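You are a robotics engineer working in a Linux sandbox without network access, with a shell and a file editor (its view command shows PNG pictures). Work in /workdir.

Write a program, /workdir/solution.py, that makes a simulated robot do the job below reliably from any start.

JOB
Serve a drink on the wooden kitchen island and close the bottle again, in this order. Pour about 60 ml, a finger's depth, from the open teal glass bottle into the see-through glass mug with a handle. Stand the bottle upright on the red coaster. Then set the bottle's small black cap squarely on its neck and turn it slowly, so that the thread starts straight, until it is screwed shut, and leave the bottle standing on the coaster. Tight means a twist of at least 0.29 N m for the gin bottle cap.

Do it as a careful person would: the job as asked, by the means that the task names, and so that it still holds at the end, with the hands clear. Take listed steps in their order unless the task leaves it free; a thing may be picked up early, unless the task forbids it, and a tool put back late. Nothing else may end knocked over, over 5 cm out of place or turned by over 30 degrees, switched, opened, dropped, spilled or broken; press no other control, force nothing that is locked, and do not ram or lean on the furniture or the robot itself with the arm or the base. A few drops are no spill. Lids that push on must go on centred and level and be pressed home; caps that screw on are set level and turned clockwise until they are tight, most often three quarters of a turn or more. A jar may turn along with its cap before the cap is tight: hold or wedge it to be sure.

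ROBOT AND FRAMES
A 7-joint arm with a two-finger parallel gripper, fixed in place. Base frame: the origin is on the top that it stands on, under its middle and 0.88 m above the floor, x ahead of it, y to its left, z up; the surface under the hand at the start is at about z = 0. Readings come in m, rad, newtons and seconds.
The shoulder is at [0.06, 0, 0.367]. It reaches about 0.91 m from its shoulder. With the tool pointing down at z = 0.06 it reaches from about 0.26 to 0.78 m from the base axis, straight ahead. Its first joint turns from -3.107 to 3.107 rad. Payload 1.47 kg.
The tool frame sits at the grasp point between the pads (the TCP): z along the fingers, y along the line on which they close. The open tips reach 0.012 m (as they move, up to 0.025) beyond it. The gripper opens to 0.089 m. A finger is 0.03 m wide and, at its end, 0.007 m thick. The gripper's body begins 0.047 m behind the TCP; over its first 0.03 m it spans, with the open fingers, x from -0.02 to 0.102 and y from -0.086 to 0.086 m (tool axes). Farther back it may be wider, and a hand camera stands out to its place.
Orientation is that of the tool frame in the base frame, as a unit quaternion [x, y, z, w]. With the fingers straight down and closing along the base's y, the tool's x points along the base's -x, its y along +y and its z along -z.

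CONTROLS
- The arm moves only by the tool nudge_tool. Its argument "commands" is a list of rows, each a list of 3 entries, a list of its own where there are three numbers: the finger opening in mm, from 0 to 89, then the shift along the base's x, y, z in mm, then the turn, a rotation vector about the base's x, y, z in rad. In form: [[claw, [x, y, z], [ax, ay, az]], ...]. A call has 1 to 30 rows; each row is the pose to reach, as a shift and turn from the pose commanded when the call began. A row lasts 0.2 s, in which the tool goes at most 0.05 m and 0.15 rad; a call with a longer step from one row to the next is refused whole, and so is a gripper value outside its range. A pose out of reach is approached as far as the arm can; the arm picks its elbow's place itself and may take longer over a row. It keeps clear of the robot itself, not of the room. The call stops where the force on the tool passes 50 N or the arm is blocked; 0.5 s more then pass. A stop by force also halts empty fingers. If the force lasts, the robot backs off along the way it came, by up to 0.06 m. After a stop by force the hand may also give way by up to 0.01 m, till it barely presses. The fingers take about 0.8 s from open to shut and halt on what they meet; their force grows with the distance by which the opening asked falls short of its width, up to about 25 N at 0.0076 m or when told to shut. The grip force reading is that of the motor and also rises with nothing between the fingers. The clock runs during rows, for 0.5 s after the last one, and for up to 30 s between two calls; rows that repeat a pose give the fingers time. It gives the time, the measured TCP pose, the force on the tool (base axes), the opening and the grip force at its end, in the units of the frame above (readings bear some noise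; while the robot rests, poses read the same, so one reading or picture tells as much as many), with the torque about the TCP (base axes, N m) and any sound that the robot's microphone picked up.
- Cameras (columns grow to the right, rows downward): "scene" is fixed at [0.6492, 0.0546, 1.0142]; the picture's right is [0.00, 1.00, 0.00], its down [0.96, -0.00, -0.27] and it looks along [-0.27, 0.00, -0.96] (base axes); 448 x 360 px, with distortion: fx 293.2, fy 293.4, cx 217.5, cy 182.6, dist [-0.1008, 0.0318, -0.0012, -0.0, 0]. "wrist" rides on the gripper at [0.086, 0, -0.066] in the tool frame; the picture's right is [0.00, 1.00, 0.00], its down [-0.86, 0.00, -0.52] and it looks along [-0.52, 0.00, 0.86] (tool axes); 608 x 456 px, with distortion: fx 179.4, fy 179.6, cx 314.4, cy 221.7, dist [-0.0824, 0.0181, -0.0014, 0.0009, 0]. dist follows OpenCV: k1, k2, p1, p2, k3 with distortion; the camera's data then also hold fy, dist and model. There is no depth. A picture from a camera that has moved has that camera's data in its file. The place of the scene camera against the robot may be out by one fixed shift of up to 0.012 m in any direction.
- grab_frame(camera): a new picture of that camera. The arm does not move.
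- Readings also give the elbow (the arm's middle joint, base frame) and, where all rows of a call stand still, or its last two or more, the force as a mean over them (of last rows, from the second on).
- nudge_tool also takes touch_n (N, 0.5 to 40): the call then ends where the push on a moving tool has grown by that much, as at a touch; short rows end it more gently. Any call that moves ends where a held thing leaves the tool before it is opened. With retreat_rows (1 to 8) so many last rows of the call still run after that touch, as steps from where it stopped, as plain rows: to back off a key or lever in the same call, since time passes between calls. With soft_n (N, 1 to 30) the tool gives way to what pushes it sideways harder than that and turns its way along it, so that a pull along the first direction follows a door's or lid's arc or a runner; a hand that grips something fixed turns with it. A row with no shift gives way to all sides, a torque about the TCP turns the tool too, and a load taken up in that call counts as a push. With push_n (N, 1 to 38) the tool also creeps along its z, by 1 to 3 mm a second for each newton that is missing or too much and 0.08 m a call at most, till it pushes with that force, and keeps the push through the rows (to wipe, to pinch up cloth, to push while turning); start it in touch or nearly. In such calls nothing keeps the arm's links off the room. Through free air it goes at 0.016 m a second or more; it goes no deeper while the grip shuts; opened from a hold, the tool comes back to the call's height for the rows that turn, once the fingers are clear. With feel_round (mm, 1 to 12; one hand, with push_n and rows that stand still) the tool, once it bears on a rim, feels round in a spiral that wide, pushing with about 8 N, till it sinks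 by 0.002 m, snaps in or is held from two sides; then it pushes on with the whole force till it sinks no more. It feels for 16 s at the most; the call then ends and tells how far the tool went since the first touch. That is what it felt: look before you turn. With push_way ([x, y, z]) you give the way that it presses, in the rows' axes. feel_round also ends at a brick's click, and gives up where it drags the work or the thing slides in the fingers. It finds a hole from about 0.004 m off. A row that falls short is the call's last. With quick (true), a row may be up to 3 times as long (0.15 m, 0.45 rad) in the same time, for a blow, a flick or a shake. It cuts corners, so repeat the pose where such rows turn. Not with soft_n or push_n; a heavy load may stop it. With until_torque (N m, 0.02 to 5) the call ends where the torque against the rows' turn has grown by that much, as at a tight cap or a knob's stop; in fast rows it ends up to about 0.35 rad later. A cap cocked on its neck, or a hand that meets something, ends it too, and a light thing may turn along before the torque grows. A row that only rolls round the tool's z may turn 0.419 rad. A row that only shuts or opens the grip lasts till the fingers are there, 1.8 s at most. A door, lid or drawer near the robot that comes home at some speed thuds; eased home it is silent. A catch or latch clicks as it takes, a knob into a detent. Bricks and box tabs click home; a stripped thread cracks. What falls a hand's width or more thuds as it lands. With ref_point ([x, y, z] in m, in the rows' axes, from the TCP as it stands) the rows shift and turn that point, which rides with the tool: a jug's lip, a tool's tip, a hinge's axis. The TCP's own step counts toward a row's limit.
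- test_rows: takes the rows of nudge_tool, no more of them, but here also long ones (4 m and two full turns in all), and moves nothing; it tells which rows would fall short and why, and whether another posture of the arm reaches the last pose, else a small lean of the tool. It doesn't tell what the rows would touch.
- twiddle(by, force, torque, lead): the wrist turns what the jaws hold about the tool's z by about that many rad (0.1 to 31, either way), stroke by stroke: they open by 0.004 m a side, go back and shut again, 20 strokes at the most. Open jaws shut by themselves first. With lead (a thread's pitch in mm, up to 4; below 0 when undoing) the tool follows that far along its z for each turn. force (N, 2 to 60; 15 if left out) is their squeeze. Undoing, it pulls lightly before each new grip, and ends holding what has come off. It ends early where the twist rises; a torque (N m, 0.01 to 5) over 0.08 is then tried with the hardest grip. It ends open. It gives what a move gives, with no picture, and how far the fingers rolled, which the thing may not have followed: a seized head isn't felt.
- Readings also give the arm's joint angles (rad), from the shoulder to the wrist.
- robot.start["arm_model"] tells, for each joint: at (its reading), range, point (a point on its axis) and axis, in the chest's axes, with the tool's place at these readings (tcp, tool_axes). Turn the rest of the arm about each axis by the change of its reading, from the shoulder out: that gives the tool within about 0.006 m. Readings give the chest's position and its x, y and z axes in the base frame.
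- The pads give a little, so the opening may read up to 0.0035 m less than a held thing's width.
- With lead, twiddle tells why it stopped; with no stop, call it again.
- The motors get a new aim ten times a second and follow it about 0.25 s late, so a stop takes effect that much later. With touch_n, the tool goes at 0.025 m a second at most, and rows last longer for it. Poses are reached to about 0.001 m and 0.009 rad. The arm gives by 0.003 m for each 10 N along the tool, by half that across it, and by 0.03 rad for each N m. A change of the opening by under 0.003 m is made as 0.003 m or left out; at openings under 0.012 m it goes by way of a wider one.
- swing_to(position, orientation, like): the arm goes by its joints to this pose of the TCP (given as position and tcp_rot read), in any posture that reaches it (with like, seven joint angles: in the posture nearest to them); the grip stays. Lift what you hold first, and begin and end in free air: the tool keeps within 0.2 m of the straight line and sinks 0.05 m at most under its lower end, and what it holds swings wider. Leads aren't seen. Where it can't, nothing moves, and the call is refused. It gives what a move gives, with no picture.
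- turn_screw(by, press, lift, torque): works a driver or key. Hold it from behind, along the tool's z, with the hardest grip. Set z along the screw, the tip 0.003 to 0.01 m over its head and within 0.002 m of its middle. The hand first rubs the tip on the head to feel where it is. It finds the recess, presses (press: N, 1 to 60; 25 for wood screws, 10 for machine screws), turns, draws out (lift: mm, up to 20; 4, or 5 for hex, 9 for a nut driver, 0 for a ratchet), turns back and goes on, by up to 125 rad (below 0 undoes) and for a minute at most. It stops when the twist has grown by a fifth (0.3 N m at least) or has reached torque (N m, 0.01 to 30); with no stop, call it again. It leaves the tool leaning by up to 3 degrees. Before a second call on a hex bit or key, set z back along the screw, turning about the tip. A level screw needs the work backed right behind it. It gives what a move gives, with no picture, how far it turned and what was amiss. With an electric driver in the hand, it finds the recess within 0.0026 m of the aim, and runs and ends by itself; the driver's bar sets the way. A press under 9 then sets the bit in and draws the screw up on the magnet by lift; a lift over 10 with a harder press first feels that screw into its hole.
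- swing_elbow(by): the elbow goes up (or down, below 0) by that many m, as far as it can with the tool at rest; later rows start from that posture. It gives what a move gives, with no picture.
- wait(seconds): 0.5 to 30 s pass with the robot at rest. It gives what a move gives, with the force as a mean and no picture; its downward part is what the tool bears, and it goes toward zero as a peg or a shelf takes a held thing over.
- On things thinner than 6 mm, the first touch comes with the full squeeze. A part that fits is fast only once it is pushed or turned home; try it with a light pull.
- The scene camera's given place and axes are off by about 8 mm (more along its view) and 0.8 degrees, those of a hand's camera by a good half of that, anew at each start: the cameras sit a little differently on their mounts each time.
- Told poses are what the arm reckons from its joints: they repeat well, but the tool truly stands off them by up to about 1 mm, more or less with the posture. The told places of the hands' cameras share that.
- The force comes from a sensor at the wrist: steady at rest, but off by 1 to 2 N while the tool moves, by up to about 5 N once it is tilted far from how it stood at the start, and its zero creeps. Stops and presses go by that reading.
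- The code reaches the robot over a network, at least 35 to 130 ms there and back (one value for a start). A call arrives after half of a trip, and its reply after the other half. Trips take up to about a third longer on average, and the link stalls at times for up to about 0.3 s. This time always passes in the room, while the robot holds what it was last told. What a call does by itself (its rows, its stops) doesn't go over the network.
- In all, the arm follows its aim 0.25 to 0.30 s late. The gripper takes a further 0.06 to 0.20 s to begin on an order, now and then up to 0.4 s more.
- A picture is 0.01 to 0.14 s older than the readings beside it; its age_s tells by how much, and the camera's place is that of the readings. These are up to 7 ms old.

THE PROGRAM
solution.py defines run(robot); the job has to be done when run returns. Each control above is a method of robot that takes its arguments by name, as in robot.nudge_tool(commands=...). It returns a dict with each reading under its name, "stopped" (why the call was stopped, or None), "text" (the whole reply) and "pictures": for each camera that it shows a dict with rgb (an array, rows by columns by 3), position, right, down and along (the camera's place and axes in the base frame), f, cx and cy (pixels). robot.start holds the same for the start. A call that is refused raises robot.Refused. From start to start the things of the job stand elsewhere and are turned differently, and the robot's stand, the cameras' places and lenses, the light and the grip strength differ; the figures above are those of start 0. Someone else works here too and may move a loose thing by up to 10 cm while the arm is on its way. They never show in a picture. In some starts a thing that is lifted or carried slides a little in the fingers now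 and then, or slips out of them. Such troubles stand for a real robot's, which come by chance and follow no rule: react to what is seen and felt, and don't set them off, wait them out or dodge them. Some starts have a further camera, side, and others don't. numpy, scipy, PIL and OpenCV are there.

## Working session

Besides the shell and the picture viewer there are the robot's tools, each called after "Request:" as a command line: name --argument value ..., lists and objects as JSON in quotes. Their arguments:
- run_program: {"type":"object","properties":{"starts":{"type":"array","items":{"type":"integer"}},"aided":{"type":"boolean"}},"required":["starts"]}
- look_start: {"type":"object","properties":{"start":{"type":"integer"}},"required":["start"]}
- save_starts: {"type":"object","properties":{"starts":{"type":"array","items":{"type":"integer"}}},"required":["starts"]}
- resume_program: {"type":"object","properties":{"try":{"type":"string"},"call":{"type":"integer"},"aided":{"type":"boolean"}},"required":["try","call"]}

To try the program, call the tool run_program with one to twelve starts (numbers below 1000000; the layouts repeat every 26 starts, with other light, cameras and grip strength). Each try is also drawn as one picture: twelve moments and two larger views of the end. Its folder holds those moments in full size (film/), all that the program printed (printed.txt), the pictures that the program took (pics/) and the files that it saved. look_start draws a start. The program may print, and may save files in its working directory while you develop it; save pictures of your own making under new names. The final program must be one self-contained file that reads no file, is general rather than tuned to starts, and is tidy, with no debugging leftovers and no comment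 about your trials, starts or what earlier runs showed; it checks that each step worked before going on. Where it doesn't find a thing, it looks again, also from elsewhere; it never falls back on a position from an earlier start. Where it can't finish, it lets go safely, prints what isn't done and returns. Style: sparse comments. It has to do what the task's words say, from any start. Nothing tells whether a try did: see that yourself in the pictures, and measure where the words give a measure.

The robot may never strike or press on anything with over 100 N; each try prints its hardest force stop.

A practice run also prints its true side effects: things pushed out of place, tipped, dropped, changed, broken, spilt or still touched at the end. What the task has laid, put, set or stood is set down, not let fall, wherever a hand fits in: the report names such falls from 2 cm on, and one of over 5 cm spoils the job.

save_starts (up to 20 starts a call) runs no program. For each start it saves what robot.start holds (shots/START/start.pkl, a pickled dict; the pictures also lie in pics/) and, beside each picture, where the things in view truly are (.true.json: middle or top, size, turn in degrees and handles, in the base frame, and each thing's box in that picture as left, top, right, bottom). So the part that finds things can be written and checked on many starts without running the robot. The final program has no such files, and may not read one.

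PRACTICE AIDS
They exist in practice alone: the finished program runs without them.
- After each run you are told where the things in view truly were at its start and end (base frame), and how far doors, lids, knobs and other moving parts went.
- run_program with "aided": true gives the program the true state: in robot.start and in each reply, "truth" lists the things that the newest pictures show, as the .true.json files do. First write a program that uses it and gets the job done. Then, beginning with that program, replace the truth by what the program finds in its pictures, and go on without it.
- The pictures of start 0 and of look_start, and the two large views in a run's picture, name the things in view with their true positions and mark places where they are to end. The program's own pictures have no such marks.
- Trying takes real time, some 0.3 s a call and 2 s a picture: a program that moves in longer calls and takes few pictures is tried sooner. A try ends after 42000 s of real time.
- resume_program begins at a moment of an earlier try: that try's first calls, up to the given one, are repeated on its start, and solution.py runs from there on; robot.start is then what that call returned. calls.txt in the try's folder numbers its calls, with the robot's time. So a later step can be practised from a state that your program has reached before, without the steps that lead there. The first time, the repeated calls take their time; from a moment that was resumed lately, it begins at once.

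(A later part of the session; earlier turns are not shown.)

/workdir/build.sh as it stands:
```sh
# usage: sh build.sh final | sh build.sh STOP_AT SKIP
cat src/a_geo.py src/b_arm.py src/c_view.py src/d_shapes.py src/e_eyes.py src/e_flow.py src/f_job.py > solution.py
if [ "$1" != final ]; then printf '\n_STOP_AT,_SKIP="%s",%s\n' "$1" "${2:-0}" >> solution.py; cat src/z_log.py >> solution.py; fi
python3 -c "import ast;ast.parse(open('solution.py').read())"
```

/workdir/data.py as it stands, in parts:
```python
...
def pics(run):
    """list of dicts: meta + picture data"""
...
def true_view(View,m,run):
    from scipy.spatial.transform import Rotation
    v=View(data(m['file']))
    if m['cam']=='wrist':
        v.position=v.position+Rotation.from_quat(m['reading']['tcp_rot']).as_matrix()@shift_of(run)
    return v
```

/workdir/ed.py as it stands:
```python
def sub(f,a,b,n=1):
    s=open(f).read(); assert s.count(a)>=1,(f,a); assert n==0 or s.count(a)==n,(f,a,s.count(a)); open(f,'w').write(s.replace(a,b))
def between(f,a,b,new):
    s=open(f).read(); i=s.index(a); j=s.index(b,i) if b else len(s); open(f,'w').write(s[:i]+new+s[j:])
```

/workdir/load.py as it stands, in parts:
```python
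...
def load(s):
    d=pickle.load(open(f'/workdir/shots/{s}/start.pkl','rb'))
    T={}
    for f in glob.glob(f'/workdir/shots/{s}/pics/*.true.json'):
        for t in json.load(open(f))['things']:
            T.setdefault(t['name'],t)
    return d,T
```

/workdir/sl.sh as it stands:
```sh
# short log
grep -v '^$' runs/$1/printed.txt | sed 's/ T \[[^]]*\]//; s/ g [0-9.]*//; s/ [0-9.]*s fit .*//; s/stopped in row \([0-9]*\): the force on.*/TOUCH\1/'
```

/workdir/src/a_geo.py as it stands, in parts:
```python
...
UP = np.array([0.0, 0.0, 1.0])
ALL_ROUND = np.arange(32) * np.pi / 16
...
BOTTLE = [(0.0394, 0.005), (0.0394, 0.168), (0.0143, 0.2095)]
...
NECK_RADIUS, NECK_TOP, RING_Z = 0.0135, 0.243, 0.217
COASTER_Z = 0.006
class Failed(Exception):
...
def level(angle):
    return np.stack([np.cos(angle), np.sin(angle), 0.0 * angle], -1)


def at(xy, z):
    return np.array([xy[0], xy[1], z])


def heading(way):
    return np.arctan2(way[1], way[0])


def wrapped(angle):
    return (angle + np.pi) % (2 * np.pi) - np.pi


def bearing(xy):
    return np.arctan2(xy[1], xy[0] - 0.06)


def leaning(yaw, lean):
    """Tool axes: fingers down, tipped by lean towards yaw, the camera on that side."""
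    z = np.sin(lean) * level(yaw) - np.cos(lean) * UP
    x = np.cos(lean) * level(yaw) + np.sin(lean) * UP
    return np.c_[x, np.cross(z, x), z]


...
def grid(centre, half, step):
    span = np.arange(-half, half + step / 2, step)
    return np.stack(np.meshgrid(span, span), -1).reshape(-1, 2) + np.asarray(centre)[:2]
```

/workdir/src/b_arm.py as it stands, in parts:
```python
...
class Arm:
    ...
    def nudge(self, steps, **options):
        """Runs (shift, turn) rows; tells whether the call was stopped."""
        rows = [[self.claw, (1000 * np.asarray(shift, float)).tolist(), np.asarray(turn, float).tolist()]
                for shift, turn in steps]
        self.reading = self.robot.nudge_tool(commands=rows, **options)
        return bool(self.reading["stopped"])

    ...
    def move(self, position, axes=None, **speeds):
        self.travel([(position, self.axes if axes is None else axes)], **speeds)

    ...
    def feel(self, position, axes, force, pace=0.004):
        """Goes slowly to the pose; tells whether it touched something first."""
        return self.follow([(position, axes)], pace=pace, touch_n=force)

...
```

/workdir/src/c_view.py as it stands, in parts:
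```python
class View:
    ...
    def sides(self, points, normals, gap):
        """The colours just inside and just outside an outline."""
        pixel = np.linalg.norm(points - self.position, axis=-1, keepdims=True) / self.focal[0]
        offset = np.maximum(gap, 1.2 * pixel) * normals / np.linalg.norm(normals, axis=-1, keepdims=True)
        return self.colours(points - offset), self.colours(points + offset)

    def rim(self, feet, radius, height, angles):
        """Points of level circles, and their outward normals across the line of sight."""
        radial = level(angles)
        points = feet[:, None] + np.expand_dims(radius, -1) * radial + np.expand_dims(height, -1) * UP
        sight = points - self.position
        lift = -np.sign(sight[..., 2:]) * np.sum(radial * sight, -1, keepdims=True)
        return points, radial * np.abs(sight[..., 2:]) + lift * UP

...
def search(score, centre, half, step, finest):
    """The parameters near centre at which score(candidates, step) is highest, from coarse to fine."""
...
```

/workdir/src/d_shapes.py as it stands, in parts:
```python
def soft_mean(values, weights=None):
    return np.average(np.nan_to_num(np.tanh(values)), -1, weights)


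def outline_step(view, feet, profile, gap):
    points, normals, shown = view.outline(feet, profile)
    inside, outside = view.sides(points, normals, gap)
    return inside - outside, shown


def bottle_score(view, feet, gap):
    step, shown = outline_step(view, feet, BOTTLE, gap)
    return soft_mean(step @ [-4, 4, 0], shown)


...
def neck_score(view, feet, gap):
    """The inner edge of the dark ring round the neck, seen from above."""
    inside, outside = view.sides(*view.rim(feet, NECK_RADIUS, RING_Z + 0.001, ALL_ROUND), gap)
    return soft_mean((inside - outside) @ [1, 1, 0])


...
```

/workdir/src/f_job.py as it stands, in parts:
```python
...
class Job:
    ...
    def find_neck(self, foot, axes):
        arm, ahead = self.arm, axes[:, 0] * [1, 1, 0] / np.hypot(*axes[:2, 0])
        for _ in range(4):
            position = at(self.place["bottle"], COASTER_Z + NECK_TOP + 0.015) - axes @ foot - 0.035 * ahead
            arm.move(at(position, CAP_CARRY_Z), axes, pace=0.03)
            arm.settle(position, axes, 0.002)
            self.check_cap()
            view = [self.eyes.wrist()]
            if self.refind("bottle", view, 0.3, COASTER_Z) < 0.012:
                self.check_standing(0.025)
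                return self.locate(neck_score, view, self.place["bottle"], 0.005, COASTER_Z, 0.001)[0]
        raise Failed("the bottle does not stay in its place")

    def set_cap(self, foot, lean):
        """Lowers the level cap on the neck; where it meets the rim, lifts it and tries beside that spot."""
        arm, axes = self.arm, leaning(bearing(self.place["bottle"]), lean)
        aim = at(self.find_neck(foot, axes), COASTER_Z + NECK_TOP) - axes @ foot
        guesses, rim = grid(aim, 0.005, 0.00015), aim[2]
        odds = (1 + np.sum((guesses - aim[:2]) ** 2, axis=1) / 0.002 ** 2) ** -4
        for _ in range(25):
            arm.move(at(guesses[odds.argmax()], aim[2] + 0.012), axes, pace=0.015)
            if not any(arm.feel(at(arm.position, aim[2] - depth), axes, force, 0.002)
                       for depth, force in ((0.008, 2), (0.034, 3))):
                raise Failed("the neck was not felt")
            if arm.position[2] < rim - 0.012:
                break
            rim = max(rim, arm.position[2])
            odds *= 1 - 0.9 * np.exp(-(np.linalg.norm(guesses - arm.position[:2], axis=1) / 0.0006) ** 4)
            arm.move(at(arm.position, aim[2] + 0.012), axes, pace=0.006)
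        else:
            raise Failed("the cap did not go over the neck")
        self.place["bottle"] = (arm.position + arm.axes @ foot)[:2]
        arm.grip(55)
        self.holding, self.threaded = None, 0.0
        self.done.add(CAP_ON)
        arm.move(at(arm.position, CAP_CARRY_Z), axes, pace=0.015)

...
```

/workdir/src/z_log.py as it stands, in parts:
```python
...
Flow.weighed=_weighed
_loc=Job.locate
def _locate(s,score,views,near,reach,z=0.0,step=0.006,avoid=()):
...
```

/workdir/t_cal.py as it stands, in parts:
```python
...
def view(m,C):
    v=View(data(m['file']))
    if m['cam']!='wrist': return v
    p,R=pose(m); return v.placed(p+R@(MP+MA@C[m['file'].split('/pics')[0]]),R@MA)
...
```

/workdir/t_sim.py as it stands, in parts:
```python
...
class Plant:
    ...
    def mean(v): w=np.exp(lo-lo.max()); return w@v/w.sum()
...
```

```bash
cd /workdir && for n in 24 22 17; do grep -hE '^RIM|^IN|neck|Trouble' runs/025_start$n/printed.txt | cut -c1-190; done; sh sl.sh 025_start24 | awk '/== set_cap|neck/{f=1} f' | sed 's/ q \[[^]]*\]//' | sed -n '3,14p;56,66p' | cut -c1-190
```

```text
  > find_neck bottle [0.4879 0.0251] 0.84 [0.84] err [0.9 1.1] 0.1s fit 0.48 [ 6.2 -0.8 -1. ]
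  > _rim neck [0.4867 0.0251] 0.62 [0.62] err [-0.3  1.1] 0.0s fit 0.48 [ 6.2 -0.8 -1. ]
RIM 0 neck from cap [-1.6 -0. ] [-1. -1.] F [-0.9 -0.   5.2] contact [ -1.3 -17.2] err deg 86 moved [ 1.2  0.1 -0.1] 0 0 [0.488, 0.024, 0.127]
RIM 1 neck from cap [ 2.6 -2.4] [ 4. -3.] F [-0.6 -0.   5. ] contact [ 4.9 -5.8] err deg -8 moved [ 0.5  0.3 -0.1] 1 0 [0.488, 0.024, 0.127]
RIM 2 neck from cap [-0.1  1.6] [0. 1.] F [-0.7  0.1  4.8] contact [ 7.9 22.6] err deg -24 moved [ 0.9 -0.1  0.2] 0 0 [0.488, 0.024, 0.127]
RIM 3 neck from cap [-2.1 -2.8] [-1. -3.] F [-0.9  0.1  5.6] contact [-16.9 -21.6] err deg -1 moved [ 1.   0.4 -0.2] 0 0 [0.489, 0.024, 0.127]
RIM 4 neck from cap [1.6 0.3] [ 3. -1.] F [-0.2  0.3  4.9] contact [13.3 10.7] err deg 29 moved [ 0.5 -0.3 -0.1] 1 0 [0.489, 0.024, 0.127]
RIM 5 neck from cap [-3.   1.9] [-1.  1.] F [-0.9 -0.1  5.6] contact [-15.3   9.6] err deg 0 moved [0.8 0.4 0. ] 0 0 [0.489, 0.024, 0.127]
RIM 6 neck from cap [ 0.4 -1.5] [ 3. -2.] F [-0.4 -0.2  4.8] contact [ 8.5 -7.5] err deg 34 moved [ 0.3  0.2 -0.1] 0 0 [0.489, 0.024, 0.127]
RIM 7 neck from cap [1.6 3.1] [4. 2.] F [-0.5  0.5  5.1] contact [-5.6  5.2] err deg 75 moved [ 0.6 -0.2  0.3] 1 0 [0.489, 0.024, 0.127]
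RIM 8 neck from cap [-1.5 -0.5] [ 0. -1.] F [-1.5 -0.2  9.1] contact [ -8.9 -14.8] err deg 39 moved [ 1.5 -0.5  0. ] 1 0 [0.49, 0.024, 0.127]
RIM 9 neck from cap [ 3.2 -1.3] [ 4. -2.] F [-1.4 -0.2  9.4] contact [11.4 -5.9] err deg -5 moved [ 1.7  0.8 -0.2] 1 0 [0.49, 0.024, 0.127]
RIM 10 neck from cap [-0.7  1.4] [2. 0.] F [-1.5  0.1  9.3] contact [14.9 11.5] err deg -77 moved [ 1.7  0.6 -0.2] 1 0 [0.491, 0.024, 0.127]
RIM 11 neck from cap [-1.  -3.3] [ 1. -5.] F [-1.6 -0.3  9.5] contact [-14.6 -11.8] err deg -34 moved [ 1.9  0.2 -0.1] 1 0 [0.491, 0.024, 0.127]
RIM 12 neck from cap [1.4 0.8] [5. 0.] F [-1.4  0.   9.3] contact [-0.4 -3.4] err deg -127 moved [1.7 0.2 0.3] 1 0 [0.492, 0.024, 0.127]
RIM 13 neck from cap [-3.4  0.7] [1. 0.] F [-1.3  0.   9.4] contact [14.1  2.1] err deg -159 moved [1.9 0.2 0. ] 1 0 [0.493, 0.024, 0.127]
RIM 14 neck from cap [ 0.9 -1.3] [ 5. -3.] F [-1.5  0.1  9.5] contact [ 3.  -9.7] err deg -18 moved [ 2.4 -0.4 -0.2] 1 0 [0.493, 0.024, 0.127]
RIM 15 neck from cap [0.4 3.5] [5. 4.] F [-1.5 -0.4  9.4] contact [-3.3 12.6] err deg 22 moved [1.5 0.5 0. ] 0 0 [0.493, 0.025, 0.127]
  > find_neck bottle [0.4907 0.0651] 0.52 [0.52] err [-0.3  1.1] 0.1s fit 0.48 [-1.8 -4.  -3.2]
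  > _rim neck [0.49   0.0643] 0.73 [0.73] err [-1.   0.3] 0.0s fit 0.48 [-1.8 -4.  -3.2]
RIM 0 neck from cap [-1.6 -0. ] [-1.  0.] F [-0.6 -0.5  5.2] contact [-12.4  -2.9] err deg 13 moved [ 0.3  0.1 -0.2] 0 0 [0.491, 0.064, 0.127]
RIM 1 neck from cap [ 2.6 -2.4] [ 3. -2.] F [-0.8 -0.1  4.9] contact [  4.3 -23.6] err deg -37 moved [0.4 0.2 0. ] 0 0 [0.491, 0.064, 0.127]
RIM 2 neck from cap [-0.1  1.6] [1. 1.] F [-0.2  0.2  4.5] contact [ 5.1 14.4] err deg -25 moved [ 0.4 -0.2 -0.1] 0 0 [0.491, 0.064, 0.127]
RIM 3 neck from cap [-2.1 -2.8] [ 0. -3.] F [-1.4 -0.   5.6] contact [-14.7 -10.4] err deg -17 moved [1.1 0.5 0.2] 0 0 [0.492, 0.064, 0.127]
RIM 4 neck from cap [1.6 0.3] [3. 0.] F [-0.4 -0.1  5. ] contact [ -1.9 -15.4] err deg -107 moved [ 0.5  0.4 -0.1] 1 0 [0.492, 0.064, 0.127]
RIM 5 neck from cap [-3.   1.9] [-1.  1.] F [-0.7  0.1  5.3] contact [-13.5  13.1] err deg -12 moved [0.2 0.  0. ] 0 0 [0.492, 0.064, 0.127]
RIM 6 neck from cap [ 0.4 -1.5] [ 2. -3.] F [-0.6 -0.2  5.2] contact [ -4.9 -21.7] err deg -28 moved [0.3 0.3 0. ] 1 0 [0.492, 0.064, 0.127]
RIM 7 neck from cap [1.6 3.1] [4. 3.] F [-0.5 -0.4  4.9] contact [ 2.6 18.6] err deg 19 moved [0.5 0.4 0. ] 1 0 [0.492, 0.064, 0.127]
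RIM 8 neck from cap [-1.5 -0.5] [ 1. -1.] F [-1.4 -0.4  8.8] contact [ -4.1 -15.5] err deg 55 moved [ 1.3  0.2 -0.1] 1 0 [0.493, 0.064, 0.127]
RIM 9 neck from cap [ 3.2 -1.3] [ 6. -1.] F [-1.6 -0.1  9.1] contact [ 8.9 -0.7] err deg 18 moved [ 1.5  0.1 -0.3] 1 0 [0.494, 0.064, 0.127]
RIM 10 neck from cap [-0.7  1.4] [2. 1.] F [-1.4  0.2  8.7] contact [ 1.4 16.8] err deg -30 moved [ 1.7 -0.4 -0.1] 1 0 [0.494, 0.064, 0.127]
RIM 11 neck from cap [-1.  -3.3] [ 2. -3.] F [-1.3 -0.   9. ] contact [-19.9 -17.6] err deg -31 moved [1.5 0.  0. ] 0 0 [0.495, 0.064, 0.127]
RIM 12 neck from cap [1.4 0.8] [5. 0.] F [-1.6  0.1  9.2] contact [ 7.4 12.8] err deg 30 moved [ 1.4  0.2 -0.1] 0 0 [0.495, 0.064, 0.127]
RIM 13 neck from cap [-3.4  0.7] [1. 0.] F [-1.1 -0.2  8.9] contact [ 9.7 -9.4] err deg 148 moved [ 1.8 -0.1 -0.2] 1 0 [0.496, 0.064, 0.127]
RIM 14 neck from cap [ 0.9 -1.3] [ 5. -1.] F [-1.3 -0.3  8.9] contact [  4.5 -15.5] err deg -19 moved [ 1.6  0.1 -0.1] 1 0 [0.496, 0.064, 0.127]
RIM 15 neck from cap [0.4 3.5] [5. 3.] F [-1.3  0.1  9.1] contact [-4.4 12. ] err deg 27 moved [ 1.8  0.3 -0.3] 1 0 [0.496, 0.064, 0.127]
  > find_neck bottle [ 0.4037 -0.0276] 0.44 [0.44] err [-5.3  1.4] 0.1s fit 0.53 [3.2 2.  1.5]
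  > _rim neck [ 0.4084 -0.0293] 0.55 [0.55] err [-0.6 -0.3] 0.0s fit 0.53 [3.2 2.  1.5]
RIM 0 neck from cap [-1.6 -0. ] [-2.  1.] F [-0.6  0.3  5.8] contact [-22.9  -4.9] err deg 12 moved [ 0.3 -0.1  0. ] 0 0 [0.409, -0.029, 0.127]
RIM 1 neck from cap [ 2.6 -2.4] [ 3. -3.] F [-0.3 -0.   5.6] contact [-7. -7.] err deg -93 moved [ 0.4 -0.2  0. ] 0 0 [0.41, -0.03, 0.127]
RIM 2 neck from cap [-0.1  1.6] [1. 2.] F [-0.8 -0.   5.5] contact [ 3.9 22. ] err deg -15 moved [ 0.3  0.  -0.1] 0 0 [0.41, -0.029, 0.127]
RIM 3 neck from cap [-2.1 -2.8] [-1. -3.] F [-1.   0.1  6.1] contact [-15.   3.] err deg -64 moved [ 0.8  0.1 -0.1] 0 0 [0.41, -0.03, 0.127]
RIM 4 neck from cap [1.6 0.3] [2. 0.] F [-0.6  0.2  5.3] contact [ 3.1 -1.1] err deg -30 moved [ 0.8 -0.2  0.1] 0 0 [0.41, -0.03, 0.127]
RIM 5 neck from cap [-3.   1.9] [-2.  1.] F [-0.8  0.1  5.9] contact [-14.6   6.4] err deg 9 moved [ 0.5 -0.1  0. ] 0 0 [0.41, -0.03, 0.127]
RIM 6 neck from cap [ 0.4 -1.5] [ 2. -2.] F [-0.8  0.3  5.7] contact [ -4.6 -18.8] err deg -29 moved [ 0.5 -0.1  0. ] 0 0 [0.411, -0.03, 0.127]
RIM 7 neck from cap [1.6 3.1] [3. 2.] F [-1.2  0.1  6. ] contact [ 9.  14.5] err deg -4 moved [ 0.5 -0.1 -0.1] 0 0 [0.411, -0.03, 0.127]
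RIM 8 neck from cap [-1.5 -0.5] [ 0. -1.] F [-0.8  0.8  9.2] contact [ 10.1 -16.5] err deg 101 moved [ 2.2 -0.3 -0.1] 0 1 [0.412, -0.03, 0.127]
RIM 9 neck from cap [ 3.2 -1.3] [ 5. -2.] F [-1.3 -0.3  9.4] contact [9.3 0.8] err deg 27 moved [1.1 0.1 0. ] 1 0 [0.412, -0.03, 0.127]
RIM 10 neck from cap [-0.7  1.4] [1. 1.] F [-0.9  0.2  8.4] contact [1.9 4.1] err deg -50 moved [ 1.3 -0.2 -0.4] 1 0 [0.412, -0.03, 0.127]
RIM 11 neck from cap [-1.  -3.3] [ 1. -4.] F [-2.  -0.2  9.7] contact [-12.  -11.9] err deg -28 moved [1.5 0.2 0.1] 1 0 [0.413, -0.03, 0.127]
RIM 12 neck from cap [1.4 0.8] [4. 0.] F [-1.3  0.2  8.8] contact [13.2 -0.8] err deg -33 moved [ 1.1 -0.3 -0.2] 1 0 [0.413, -0.03, 0.127]
IN
RIM 14 neck from cap [ 0.9 -1.3] [ 5. -1.] F [-1.4  0.   8.9] contact [  6.7 -12.4] err deg -7 moved [ 1.2 -0.3  0. ] 1 0 [0.414, -0.03, 0.127]
RIM 15 neck from cap [0.4 3.5] [4. 3.] F [-1.4 -0.1  9.1] contact [3.1 5.8] err deg -20 moved [ 1.6  0.2 -0.2] 0 0 [0.414, -0.03, 0.127]
 #63 nudge 82.2 [0.4878, 0.0256, 0.2842] F [-0.1, 0.4, 0.3] w 0.034  K[0.487, 0.025, 0.269] y1.0 t0 in[-4, 1, 15] 
 #64 wait 83.3 [0.4876, 0.0255, 0.2843] F [-0.02, 0.35, 0.27] w 0.034  
 #65 nudge 85.1 [0.4879, 0.0254, 0.2764] F [-0.1, 0.5, 0.9] w 0.034  B[0.488, 0.024, 0.127] y-74.0 t0 K[0.488, 0.025, 0.261] y1.0 t0 in[-3, 0, 15] TOUCH6
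 #66 nudge 87.0 [0.4891, 0.0255, 0.2763] F [-0.92, 0.33, 5.46] w 0.034  K[0.489, 0.025, 0.261] y1.0 t0 in[-3, 1, 15] 
RIM 0 neck from cap [-1.6 -0. ] [-1. -1.] F [-0.9 -0.   5.2] contact [ -1.3 -17.2] err deg 86 moved [ 1.2  0.1 -0.1] 0 0 [0.488, 0.024, 0.127]
 #68 nudge 88.3 [0.4882, 0.0256, 0.2816] F [0.0, 0.0, -0.1] w 0.034  K[0.488, 0.025, 0.266] y1.0 t0 in[-3, 1, 15] 
 #69 nudge 89.3 [0.4837, 0.0271, 0.2837] F [0.2, 0.2, 0.0] w 0.034  K[0.483, 0.027, 0.268] y1.0 t1 in[-4, 0, 15] 
 #70 wait 90.4 [0.4838, 0.027, 0.2837] F [0.23, 0.22, 0.17] w 0.034  
 #71 nudge 92.2 [0.4838, 0.0271, 0.2766] F [-0.2, 0.2, 0.7] w 0.034  K[0.484, 0.027, 0.261] y1.0 t0 in[-3, 0, 15] TOUCH6
 #72 nudge 94.0 [0.4843, 0.0274, 0.2765] F [-0.33, 0.18, 5.15] w 0.034  K[0.484, 0.027, 0.261] y1.0 t1 in[-3, 0, 15] 
RIM 1 neck from cap [ 2.6 -2.4] [ 4. -3.] F [-0.6 -0.   5. ] contact [ 4.9 -5.8] err deg -8 moved [ 0.5  0.3 -0.1] 1 0 [0.488, 0.024, 0.127]
 #73 nudge 95.2 [0.4832, 0.0269, 0.2813] F [0.0, 0.5, -0.1] w 0.034  K[0.483, 0.027, 0.266] y1.0 t1 in[-3, 0, 15] 
 #109 nudge 144.9 [0.4879, 0.0259, 0.278] F [0.1, 0.3, -0.1] w 0.034  K[0.488, 0.026, 0.262] y1.0 t0 in[-3, 0, 16] 
 #110 nudge 145.9 [0.4833, 0.0262, 0.284] F [0.3, 0.3, -0.2] w 0.034  K[0.483, 0.026, 0.268] y1.0 t0 in[-4, 0, 16] 
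 #111 wait 147.0 [0.4833, 0.0262, 0.2839] F [0.29, 0.14, -0.27] w 0.034  
 #112 nudge 148.8 [0.4838, 0.0259, 0.2765] F [-0.2, 0.0, 0.3] w 0.034  K[0.484, 0.026, 0.261] y1.0 t0 in[-3, 0, 15] TOUCH6
 #113 nudge 151.0 [0.4855, 0.0267, 0.2763] F [-1.16, -0.02, 9.14] w 0.034  K[0.486, 0.026, 0.261] y2.0 t1 in[-3, 1, 15] 
RIM 9 neck from cap [ 3.2 -1.3] [ 4. -2.] F [-1.4 -0.2  9.4] contact [11.4 -5.9] err deg -5 moved [ 1.7  0.8 -0.2] 1 0 [0.49, 0.024, 0.127]
 #114 nudge 152.2 [0.4832, 0.0262, 0.2772] F [0.4, 0.3, -0.2] w 0.034  K[0.483, 0.026, 0.262] y1.0 t1 in[-3, 0, 15] 
 #115 nudge 153.3 [0.4871, 0.0243, 0.2855] F [0.3, 0.3, -0.3] w 0.034  K[0.487, 0.024, 0.27] y1.0 t0 in[-3, 0, 15] 
 #116 wait 154.3 [0.4871, 0.0243, 0.2855] F [0.14, 0.31, -0.22] w 0.034  
 #117 nudge 156.4 [0.4876, 0.0238, 0.2765] F [0.2, 0.4, 0.3] w 0.034  K[0.487, 0.024, 0.261] y1.0 t0 in[-4, 0, 15] TOUCH7
 #118 nudge 158.6 [0.4893, 0.0244, 0.2763] F [-1.35, 0.42, 9.08] w 0.034  B[0.491, 0.024, 0.127] y-74.0 t0 K[0.489, 0.024, 0.261] y1.0 t1 in[-4, 0, 15] 
```

```bash
cd /workdir && cat > t_neck2.py <<'E'
from data import *
import sys
for f in 'a_geo b_arm c_view d_shapes'.split(): exec(open('src/%s.py'%f).read())
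def shoulder(view,feet,gap):
    i,o=view.sides(*view.rim(feet,0.0394,0.168,ALL_ROUND),gap); return soft_mean((i-o)@[-4,4,0])
def shoulder2(view,feet,gap):
    i,o=view.sides(*view.rim(feet,0.0394,0.168,ALL_ROUND),gap); return soft_mean((i-o)@[-1,0,0])
def body(view,feet,gap):
    step,shown=outline_step(view,feet,BOTTLE,gap); return soft_mean(step@[-1,0,0],shown)
S=dict(bottle=bottle_score,neck=neck_score,sh=shoulder,sh2=shoulder2,body=body,
  nb=lambda *a:neck_score(*a)+bottle_score(*a),nbody=lambda *a:neck_score(*a)+body(*a),nsh2=lambda *a:neck_score(*a)+shoulder2(*a),n2sh2=lambda *a:neck_score(*a)+2*shoulder2(*a))
E={k:[] for k in S};N=[]
for run in sorted(glob.glob('runs/0[12]*')):
  if not os.path.exists(run+'/meta.pkl'): continue
  try: P=[m for m in pics(run) if 'find_neck' in m['stack'][:3]]
  except AssertionError: continue
  for m in P:
    v=true_view(View,m,run); c=np.array(m['truth']['gin bottle']['centre'][:2])
    for k,f in S.items():
        s,val=search(lambda p,g:f(v,np.c_[p,np.full(len(p),COASTER_Z)],g),c+[0.001,0.001],0.007,0.001,0.00017); E[k].append(1000*(s-c))
    N.append(run[5:])
print(len(N))
for k,e in E.items():
    e=np.array(e); r=np.linalg.norm(e-np.median(e,0),axis=1); print(k.ljust(7),'median',np.median(e,0).round(2),'sd',e.std(0).round(2),'r50 %.2f r90 %.2f max %.2f'%(*np.percentile(r,[50,90]),r.max()),N[r.argmax()])
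E
python3 t_neck2.py
```

```text
35
bottle  median [0.  0.4] sd [1.84 1.13] r50 1.20 r90 3.03 max 5.84 025_start17
neck    median [-1.16  0.  ] sd [0.99 1.27] r50 1.13 r90 2.45 max 4.76 023_start24
sh      median [-0.4   0.16] sd [1.57 1.2 ] r50 1.67 r90 3.05 max 3.58 019_start32
sh2     median [-1.   0.4] sd [1.87 1.39] r50 1.87 r90 3.26 max 4.95 021_start3
body    median [0.84 0.6 ] sd [1.58 1.18] r50 1.49 r90 3.06 max 3.86 023_start24
nb      median [-1.    0.16] sd [1.06 1.03] r50 1.21 r90 2.31 max 3.11 021_start3
nbody   median [-1.    0.08] sd [1.03 1.01] r50 1.24 r90 2.30 max 2.91 019_start42
nsh2    median [-1.16  0.16] sd [0.99 1.05] r50 1.21 r90 2.25 max 2.85 019_start42
n2sh2   median [-1.16  0.16] sd [1.02 1.04] r50 1.20 r90 2.25 max 2.85 019_start42
```

```bash
cd /workdir && cat > t_hop.py <<'E'
import re,glob,sys,numpy as np
out=[]
for run in sorted(sum((glob.glob(a) for a in sys.argv[1:]),[])):
    L=open(run+'/printed.txt').read().split('\n'); on=0
    for l in L:
        if '== set_cap' in l: on=1; H=[]
        elif on and l.startswith('=='):
            on=0
            if 'screw' in l and H:
                b=np.arctan2(H[0][1],H[0][0]-0.06); R=np.array([[np.cos(b),np.sin(b)],[-np.sin(b),np.cos(b)]]); d=1000*R@(H[-1]-H[0])[:2]; out.append(d); print(run[5:],len(H),d.round(1),end='; ')
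        elif on and 'changed by as much' in l: H.append(np.array(eval(re.search(r'\[[^]]*\]',l).group(0))))
print(); print(np.mean(out,0),np.std(out,0))
E
python3 t_hop.py 'runs/019*' 'runs/02[0-3]*'
```

```text
019_start12 1 [0. 0.]; 019_start30 1 [0. 0.]; 019_start32 2 [ 0.8 -0.8]; 019_start36 1 [0. 0.]; 019_start39 2 [1.1 0.1]; 019_start42 3 [ 0.9 -1.2]; 019_start45 1 [0. 0.]; 019_start49 1 [0. 0.]; 021_start1 1 [0. 0.]; 021_start3 1 [0. 0.]; 021_start4 6 [0.6 0. ]; 023_start0 4 [-0.1 -0.6]; 023_start10 1 [0. 0.]; 023_start13 1 [0. 0.]; 023_start16 6 [ 1.4 -0.9]; 023_start17 1 [0. 0.]; 023_start18 1 [0. 0.]; 023_start21 1 [0. 0.]; 023_start22 12 [ 0.  -1.1]; 023_start23 2 [-0.1 -0.9]; 023_start25 9 [ 0.5 -0.4]; 023_start32 1 [0. 0.]; 
[ 0.23021037 -0.26649143] [0.42998417 0.42715659]
```

```bash
cd /workdir && cat > t_rim.py <<'E'
import re,numpy as np
g=lambda l,k:np.array(eval(re.search(k+r' ?(\[[^]]*\])',l).group(1)))
E={'wait':[],'touch':[]}
for n in (24,22,17):
    L=[l for l in open(f'runs/025_start{n}/printed.txt') if l.startswith((' #','RIM'))]
    for i,l in enumerate(L):
        if l.startswith('RIM'):
            k=int(l.split()[1]); d=np.array(re.findall(r'\[([^]]*)\]',l)[1].split(),float)
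            for key,z in (('wait',L[i-3]),('touch',L[i-2])):
                F=g(L[i-1],' F')-g(z,' F'); M=g(L[i-1],' T')-g(z,' T')-np.cross([0.003,0,-0.027],F); c=1000*np.array([-M[1],M[0]])/F[2]
                a=(np.arctan2(c[1],c[0])-np.arctan2(d[1],d[0])+np.pi)%(2*np.pi)-np.pi; E[key].append((k<8,np.degrees(a),np.hypot(*c),np.hypot(*d)))
for k,e in E.items():
    e=np.array(e)
    for s in (1,0):
        f=e[e[:,0]==s]; print(k,'5N' if s else '10N','rms %.0f'%np.sqrt((f[:,1]**2).mean()),'radius %.1f +- %.1f'%(f[:,2].mean(),f[:,2].std())); print('   ',[(round(a),round(r)) for _,a,r,_ in f])
E
python3 t_rim.py
```

```text
wait 5N rms 59 radius 17.8 +- 6.4
    [(32, 18), (-34, 6), (-13, 23), (-24, 29), (64, 15), (17, 20), (-19, 9), (121, 10), (11, 18), (-57, 24), (43, 14), (-62, 22), (-113, 17), (10, 22), (-57, 24), (60, 18), (37, 27), (-101, 12), (25, 22), (-81, 18), (-94, 1), (7, 19), (-67, 20), (34, 16)]
wait 10N rms 65 radius 13.4 +- 6.2
    [(-39, 19), (-8, 10), (44, 17), (-67, 21), (-134, 5), (11, 11), (-58, 10), (77, 14), (-74, 18), (-3, 4), (75, 17), (-88, 30), (78, 13), (-63, 11), (-80, 16), (97, 15), (22, 18), (30, 6), (62, 4), (-66, 19), (-4, 10), (-63, 13), (54, 6)]
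touch 5N rms 65 radius 16.3 +- 6.8
    [(3, 10), (-117, 15), (-65, 13), (-46, 29), (16, 27), (-7, 15), (-17, 2), (130, 7), (28, 20), (-59, 18), (28, 17), (-74, 21), (-66, 14), (-1, 22), (-72, 25), (72, 17), (28, 24), (-144, 8), (26, 22), (-42, 13), (-92, 11), (-1, 11), (-79, 23), (33, 8)]
touch 10N rms 75 radius 13.1 +- 7.6
    [(-25, 21), (0, 8), (52, 16), (-52, 25), (-43, 5), (18, 9), (-41, 11), (103, 9), (-76, 21), (-94, 4), (55, 13), (-87, 31), (97, 8), (-53, 20), (-95, 18), (111, 12), (35, 17), (-23, 7), (-117, 5), (-69, 22), (7, 4), (-47, 13), (-166, 3)]
```

```bash
cd /workdir && cat > t_hopsim.py <<'E'
import numpy as np,cv2
exec(open('src/a_geo.py').read())
def trial(rng,mode,pick,err,cap):
    neck=err*level(rng.uniform(0,7))[:2]; G=grid((0,0),0.006,0.0002); n=int(len(G)**.5)
    odds=(1+(G**2).sum(1)/0.003**2)**-4 if mode!='blind' else (1+(G**2).sum(1)/0.002**2)**-4
    tilt0=np.array([-0.5,0])+rng.normal(0,0.3,2)
    for h in range(40):
        p=(G[odds.argmax()] if pick=='max' else odds@G/odds.sum())+rng.normal(0,0.0004,2); d=neck-p; r=np.linalg.norm(d)
        if r<cap: return h+1
        al=np.arccos(cap/r); low=heading(tilt0+rng.normal(0,0.3,2)); a=heading(d)+np.clip(wrapped(low-heading(d)),-al,al)
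        c=0.0145*level(a)[:2]+rng.normal(0,0.006,2); neck=neck+[0.0001,0]+rng.normal(0,0.00007,2)
        W=G-p; A=np.linalg.norm(W,axis=1)+1e-9; odds=odds*(1-0.9*np.exp(-(A/0.0006)**4))
        if mode=='half': odds*=1.1+np.tanh(W@c/A/0.008)
        if mode=='exp': odds*=np.exp(W@c/A/0.012)
        if mode=='halfb': odds*=1.1+np.tanh(W@c/A/0.008); odds=cv2.GaussianBlur(odds.reshape(n,n),(0,0),1.0).ravel()
        odds/=odds.sum()
    return 40
for cap in (0.0005,0.0008):
 for mode,pick in (('blind','max'),('half','max'),('half','mean'),('exp','max'),('exp','mean'),('halfb','max'),('halfb','mean')):
    s=''
    for err in (0.001,0.002,0.004,0.0055):
        rng=np.random.default_rng(0); R=np.array([trial(rng,mode,pick,err,cap) for _ in range(100)]); s+=' | %.1f p95 %2.0f >20: %2d'%(R.mean(),np.percentile(R,95),(R>20).sum())
    print(cap,mode.ljust(6),pick.ljust(4),s,flush=True)
E
time python3 t_hopsim.py
```

```text
0.0005 blind  max   | 15.5 p95 40 >20: 30 | 30.9 p95 40 >20: 71 | 39.5 p95 40 >20: 100 | 39.8 p95 40 >20: 100
0.0005 half   max   | 6.3 p95 14 >20:  4 | 14.7 p95 40 >20: 23 | 29.6 p95 40 >20: 71 | 32.7 p95 40 >20: 78
0.0005 half   mean  | 8.8 p95 33 >20:  9 | 18.4 p95 40 >20: 35 | 28.8 p95 40 >20: 69 | 33.0 p95 40 >20: 79
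0.0005 exp    max   | 9.9 p95 40 >20: 13 | 23.2 p95 40 >20: 48 | 34.0 p95 40 >20: 83 | 36.9 p95 40 >20: 92
0.0005 exp    mean  | 16.0 p95 40 >20: 30 | 23.8 p95 40 >20: 52 | 33.6 p95 40 >20: 82 | 36.3 p95 40 >20: 89
0.0005 halfb  max   | 6.3 p95 16 >20:  3 | 15.4 p95 40 >20: 26 | 25.3 p95 40 >20: 56 | 33.9 p95 40 >20: 88
0.0005 halfb  mean  | 8.6 p95 32 >20: 10 | 16.3 p95 40 >20: 28 | 28.8 p95 40 >20: 69 | 31.7 p95 40 >20: 77
0.0008 blind  max   | 4.8 p95 14 >20:  3 | 29.6 p95 40 >20: 67 | 37.2 p95 40 >20: 93 | 39.5 p95 40 >20: 100
0.0008 half   max   | 3.1 p95  8 >20:  0 | 7.6 p95 17 >20:  4 | 21.2 p95 40 >20: 41 | 29.6 p95 40 >20: 70
0.0008 half   mean  | 2.8 p95  6 >20:  0 | 7.0 p95 16 >20:  3 | 18.8 p95 40 >20: 37 | 27.2 p95 40 >20: 63
0.0008 exp    max   | 4.0 p95 11 >20:  2 | 10.4 p95 40 >20: 14 | 29.2 p95 40 >20: 69 | 34.3 p95 40 >20: 84
0.0008 exp    mean  | 4.1 p95  9 >20:  3 | 11.5 p95 40 >20: 16 | 26.2 p95 40 >20: 57 | 30.6 p95 40 >20: 74
0.0008 halfb  max   | 2.4 p95  5 >20:  0 | 6.6 p95 12 >20:  0 | 17.3 p95 40 >20: 27 | 26.0 p95 40 >20: 56
0.0008 halfb  mean  | 2.8 p95  6 >20:  0 | 6.3 p95 16 >20:  1 | 17.7 p95 40 >20: 29 | 28.3 p95 40 >20: 64
real	0m18.779s
user	0m18.749s
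sys	0m0.041s
```

```bash
cd /workdir && cat > t_hopsim.py <<'E'
import numpy as np,cv2
exec(open('src/a_geo.py').read())
def trial(rng,w,sh,sc,blur,pick,err,cap):
    neck=err*level(rng.uniform(0,7))[:2]; G=grid((0,0),0.006,0.0002); n=int(len(G)**.5)
    odds=(1+(G**2).sum(1)/w**2)**-4
    tilt0=np.array([-0.4,0])+rng.normal(0,0.3,2)
    for h in range(30):
        p=(G[odds.argmax()] if pick=='max' else odds@G/odds.sum())+rng.normal(0,0.0004,2); d=neck-p; r=np.linalg.norm(d)
        if r<cap: return h+1
        al=np.arccos(cap/r); low=heading(tilt0+rng.normal(0,0.3,2)); a=heading(d)+np.clip(wrapped(low-heading(d)),-al,al)
        c=0.0145*level(a)[:2]+rng.normal(0,0.005,2); neck=neck+[0.00005,0]+rng.normal(0,0.00007,2)
        W=G-p; A=np.linalg.norm(W,axis=1)+1e-9; odds=odds*(1-0.9*np.exp(-(A/0.0006)**4))
        odds*=1.05+np.tanh((W@c-sh*np.hypot(*c))/A/sc)
        if blur: odds=cv2.GaussianBlur(odds.reshape(n,n),(0,0),blur).ravel()
        odds/=odds.sum()
    return 30
for a in ((0.003,0,0.008,0,'max'),(0.003,0.0005,0.008,0,'max'),(0.003,0.0005,0.008,0,'mean'),(0.004,0.0005,0.006,0,'max'),(0.004,0.0005,0.006,0,'mean'),(0.004,0.0005,0.004,0,'max'),(0.004,0.0005,0.006,1,'max'),(0.004,0.0005,0.006,1,'mean')):
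    s=''
    for cap,err in ((0.0005,0.001),(0.0005,0.002),(0.0007,0.001),(0.0007,0.002),(0.0007,0.004)):
        rng=np.random.default_rng(0); R=np.array([trial(rng,*a,err,cap) for _ in range(150)]); s+=' | %.1f >20: %2d'%(R.mean(),100*(R>20).mean())
    print(a,s,flush=True)
E
time python3 t_hopsim.py
```

```text
(0.003, 0, 0.008, 0, 'max')  | 4.8 >20:  1 | 9.2 >20:  4 | 3.0 >20:  0 | 6.6 >20:  0 | 16.8 >20: 24
(0.003, 0.0005, 0.008, 0, 'max')  | 6.3 >20:  4 | 10.2 >20:  9 | 2.9 >20:  0 | 6.4 >20:  1 | 13.1 >20: 12
(0.003, 0.0005, 0.008, 0, 'mean')  | 9.4 >20: 12 | 12.9 >20: 19 | 3.8 >20:  0 | 7.5 >20:  2 | 12.7 >20: 14
(0.004, 0.0005, 0.006, 0, 'max')  | 7.1 >20:  4 | 10.6 >20: 10 | 3.3 >20:  0 | 6.5 >20:  1 | 12.2 >20: 10
(0.004, 0.0005, 0.006, 0, 'mean')  | 12.5 >20: 20 | 16.0 >20: 32 | 5.9 >20:  3 | 7.9 >20:  2 | 11.8 >20:  8
(0.004, 0.0005, 0.004, 0, 'max')  | 8.2 >20: 11 | 10.8 >20: 13 | 3.3 >20:  0 | 6.4 >20:  2 | 12.6 >20: 14
(0.004, 0.0005, 0.006, 1, 'max')  | 8.8 >20: 12 | 10.7 >20: 12 | 3.2 >20:  0 | 6.9 >20:  3 | 12.0 >20: 10
(0.004, 0.0005, 0.006, 1, 'mean')  | 12.7 >20: 22 | 15.2 >20: 27 | 5.5 >20:  0 | 8.1 >20:  4 | 12.2 >20: 11
real	0m8.988s
user	0m9.081s
sys	0m0.040s
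```

```bash
cd /workdir && cat > e1.py <<'E'
from ed import *
F='src/f_job.py'
between(F,'    def set_cap(self, foot, lean):','        self.place["bottle"] = (arm.position + arm.axes @ foot)[:2]','''    def rim_contact(self, foot):
        """Presses lightly; tells where the rim bears on the cap, from the middle of the cap's foot."""
        arm, force, torque = self.arm, self.arm.force, self.arm.torque
        press = -0.003 * UP - 0.0005 * level(bearing(arm.position))
        arm.nudge([(press * share, (0, 0, 0)) for share in (0.33, 0.67, 1, 1, 1)])
        force = arm.force - force
        return np.cross(UP, arm.torque - torque - np.cross(arm.axes @ foot, force))[:2] / max(force[2], 4)

    def set_cap(self, foot, lean):
        """Lowers the level cap on the neck; where it meets the rim, lifts it and tries further to that side."""
        arm, axes = self.arm, leaning(bearing(self.place["bottle"]), lean)
        aim = at(self.find_neck(foot, axes), COASTER_Z + NECK_TOP) - axes @ foot
        guesses, rim = grid(aim, 0.006, 0.0002), aim[2]
        odds = (1 + np.sum((guesses - aim[:2]) ** 2, axis=1) / 0.003 ** 2) ** -4
        for _ in range(20):
            arm.move(at(guesses[odds.argmax()], aim[2] + 0.012), axes, pace=0.015)
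            if not any(arm.feel(at(arm.position, aim[2] - depth), axes, force, 0.002)
                       for depth, force in ((0.008, 2), (0.034, 3))):
                raise Failed("the neck was not felt")
            if arm.position[2] < rim - 0.012:
                break
            rim, ways = max(rim, arm.position[2]), guesses - arm.position[:2]
            apart = np.linalg.norm(ways, axis=1) + 1e-6
            odds *= 1 - 0.9 * np.exp(-(apart / 0.0006) ** 4)
            odds *= 1.05 + np.tanh(ways @ self.rim_contact(foot) / apart / 0.008)
            arm.move(at(arm.position, aim[2] + 0.015), axes, pace=0.006)
        else:
            raise Failed("the cap did not go over the neck")
''')
sub('src/d_shapes.py','''    """The inner edge of the dark ring round the neck, seen from above."""
    inside, outside = view.sides(*view.rim(feet, NECK_RADIUS, RING_Z + 0.001, ALL_ROUND), gap)
    return soft_mean((inside - outside) @ [1, 1, 0])''','''    """The inner edge of the dark ring round the neck, and the bottle's outline, seen from above."""
    inside, outside = view.sides(*view.rim(feet, NECK_RADIUS, RING_Z + 0.001, ALL_ROUND), gap)
    return soft_mean((inside - outside) @ [1, 1, 0]) + bottle_score(view, feet, gap)''')
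sub(F,'self.place["bottle"], 0.005, COASTER_Z, 0.001)[0]','self.place["bottle"], 0.007, COASTER_Z, 0.001)[0]')
sub('src/z_log.py','_loc=Job.locate','''_rc=Job.rim_contact
def _rim_contact(s,f):
    r=_rc(s,f); print('  > contact',np.round(r*1000)); return r
Job.rim_contact=_rim_contact
_loc=Job.locate''')
E
python3 e1.py; for r in runs/023* runs/021*; do echo -n "${r#runs/}: "; sh sl.sh ${r#runs/} | awk '/== take_cap/{exit} /coaster|stand_bottle bottle|take_bottle bottle/&&/err/{printf "%s %s%s; ", substr($2,1,5),substr($3,1,1), substr($0,index($0,"err")+3)}'; python3 - $r <<'E'
import pickle,sys,numpy as np
m=pickle.load(open(sys.argv[1]+'/meta.pkl','rb'))[-1]['truth']
try: print(' OFF',np.round(1000*(np.array(m['gin bottle']['centre'])-m['coaster']['centre'])[:2]))
except KeyError: print()
E
done
```

```text
023_start0: surve c [2.1 1.1]; surve c [ -6.3 -10.9]; take_ b [1.3 0.8]; take_ b [0.1 1.4]; stand c [2.1 1.9]; stand b [ 0.3 -0.9];  OFF [ 2. -4.]
023_start10: surve c [-2.9 14.7]; surve c [4.5 2.7]; surve c [-7.1 17.2]; surve c [-2.1 14.8]; take_ b [-0.3 -0.8]; take_ b [-0.3 -0.8]; stand c [-7.1 17.2]; stand b [-0.3 -0.8];  OFF [-6. 11.]
023_start13: surve c [ 0.8 -1. ]; surve c [-13.6   7.4]; take_ b [ 1.5 -4.1]; take_ b [-0.5 -1.3]; stand c [ 0.8 -1.8]; stand b [-0.2 -3.8];  OFF [3. 0.]
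023_start16: surve c [0.7 0.2]; surve c [3.1 1.7]; take_ b [ 1.5 -0.1]; take_ b [0.3 0.7]; stand c [ 1.6 -1. ]; stand b [ 2.3 -0. ];  OFF [2. 7.]
023_start17: surve c [1.8 0.9]; surve c [19.8  1.4]; take_ b [ 0.8 -0.3]; take_ b [-0.1  1.3]; stand c [1.8 3.1]; stand b [-2.3 -1.8];  OFF [-1.  0.]
023_start18: surve c [ 2.9 -1.9]; surve c [-16.    4.1]; take_ b [ 0.3 -4.6]; take_ b [-0.5 -1. ]; stand c [ 2.9 -1.5]; stand b [ 0.9 -3.3];  OFF [-2.  9.]
023_start21: surve c [ 4.1 -0.1]; surve c [ -5.5 -11.2]; take_ b [ 2.1 -0. ]; take_ b [1.1 1. ]; stand c [ 4.1 -0.1]; stand b [ 1.9 -0.5];  OFF [5. 1.]
023_start22: surve c [ 1.5 -1.4]; surve c [-12.5  15.6]; take_ b [ 2.4 -3.6]; take_ b [ 1.3 -1.5]; stand c [ 1.5 -1.4]; stand b [ 1.3 -1.8];  OFF [0. 5.]
023_start23: surve c [ 2.8 -0.2]; surve c [ 5.1 16.7]; take_ b [2.  0.4]; take_ b [1.5 1. ]; stand c [ 2.8 -0.2]; stand b [1.1 0.5];  OFF [ 8. -8.]
023_start24: surve c [-3.3 -1.1]; surve c [ 0.2 -7.2]; take_ b [ 1.4 -2.3]; take_ b [ 0.6 -1.5]; stand c [-4.1 -1.1]; stand b [-1.9 -0.1];  OFF [-2.  4.]
023_start25: surve c [ 1.7 -0.1]; surve c [-12.9  -7.2]; take_ b [ 1.3 -0.4]; take_ b [ 2.1 -1.4]; stand c [2.6 1.1]; stand b [ 0.7 -0.1];  OFF [1. 4.]
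023_start32: surve c [ 3.6 -0.1]; surve c [-10.8   6.9]; take_ b [0.7 2.3]; take_ b [0.7 0.5]; stand c [ 2.8 -1.3]; stand b [1.  0.3];  OFF [2. 6.]
021_start0: surve c [2.1 1.1]; surve c [ -6.3 -10.9]; take_ b [1.3 1.1]; take_ b [0.5 0.5]; stand c [2.1 0.3]; stand b [0.9 1.9];  OFF [2. 1.]
021_start1: surve c [-0.2 -1.9]; surve c [-13.8  20.8]; take_ b [ 0.6 -1.4]; take_ b [-1.2  4.6]; stand c [-0.2 -1.9]; stand b [-0.5 -1.8];  OFF [-3.  1.]
021_start15: surve c [ 2.8 -3.6]; surve c [16.  15.1]; surve c [ 2.8 -4.4]; surve c [ 2.8 -3. ]; take_ b [ 0.9 -2.1]; take_ b [-0.4 -1.2]; take_ b [-1.3 -0.2]; take_ b [-2.5 -2.6]; take_ b [-2.2 -0.6]; take_ b [-1.5  0.2]; take_ b [-1.8 -0.3]; take_ b [-0.7  0.8];  OFF [ 2. -2.]
021_start23: surve c [ 2.8 -0.2]; surve c [ 5.1 16.7]; take_ b [1.1 0.2]; take_ b [0.6 0.8]; stand c [2.3 0.4]; stand b [1.  1.4];  OFF [1. 1.]
021_start3: surve c [ 2.9 -1.8]; surve c [12.5 13.6]; take_ b [ 2.5 -2.3]; take_ b [ 0.9 -1.7]; stand c [ 2.9 -2.6]; stand b [ 2.9 -0.8];  OFF [-1.  7.]
021_start4: surve c [-0.7  0.4]; surve c [-21.  -7.]; take_ b [-1.4  3. ]; take_ b [-0.5  0.2]; surve c [1.2 1.9]; surve c [-0.2  0.4]; take_ b [ 0.5 -0.2]; take_ b [-0.7  0.5]; stand c [1.2 1.9]; stand b [-0.9  2.8];  OFF [ 3. 10.]
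```

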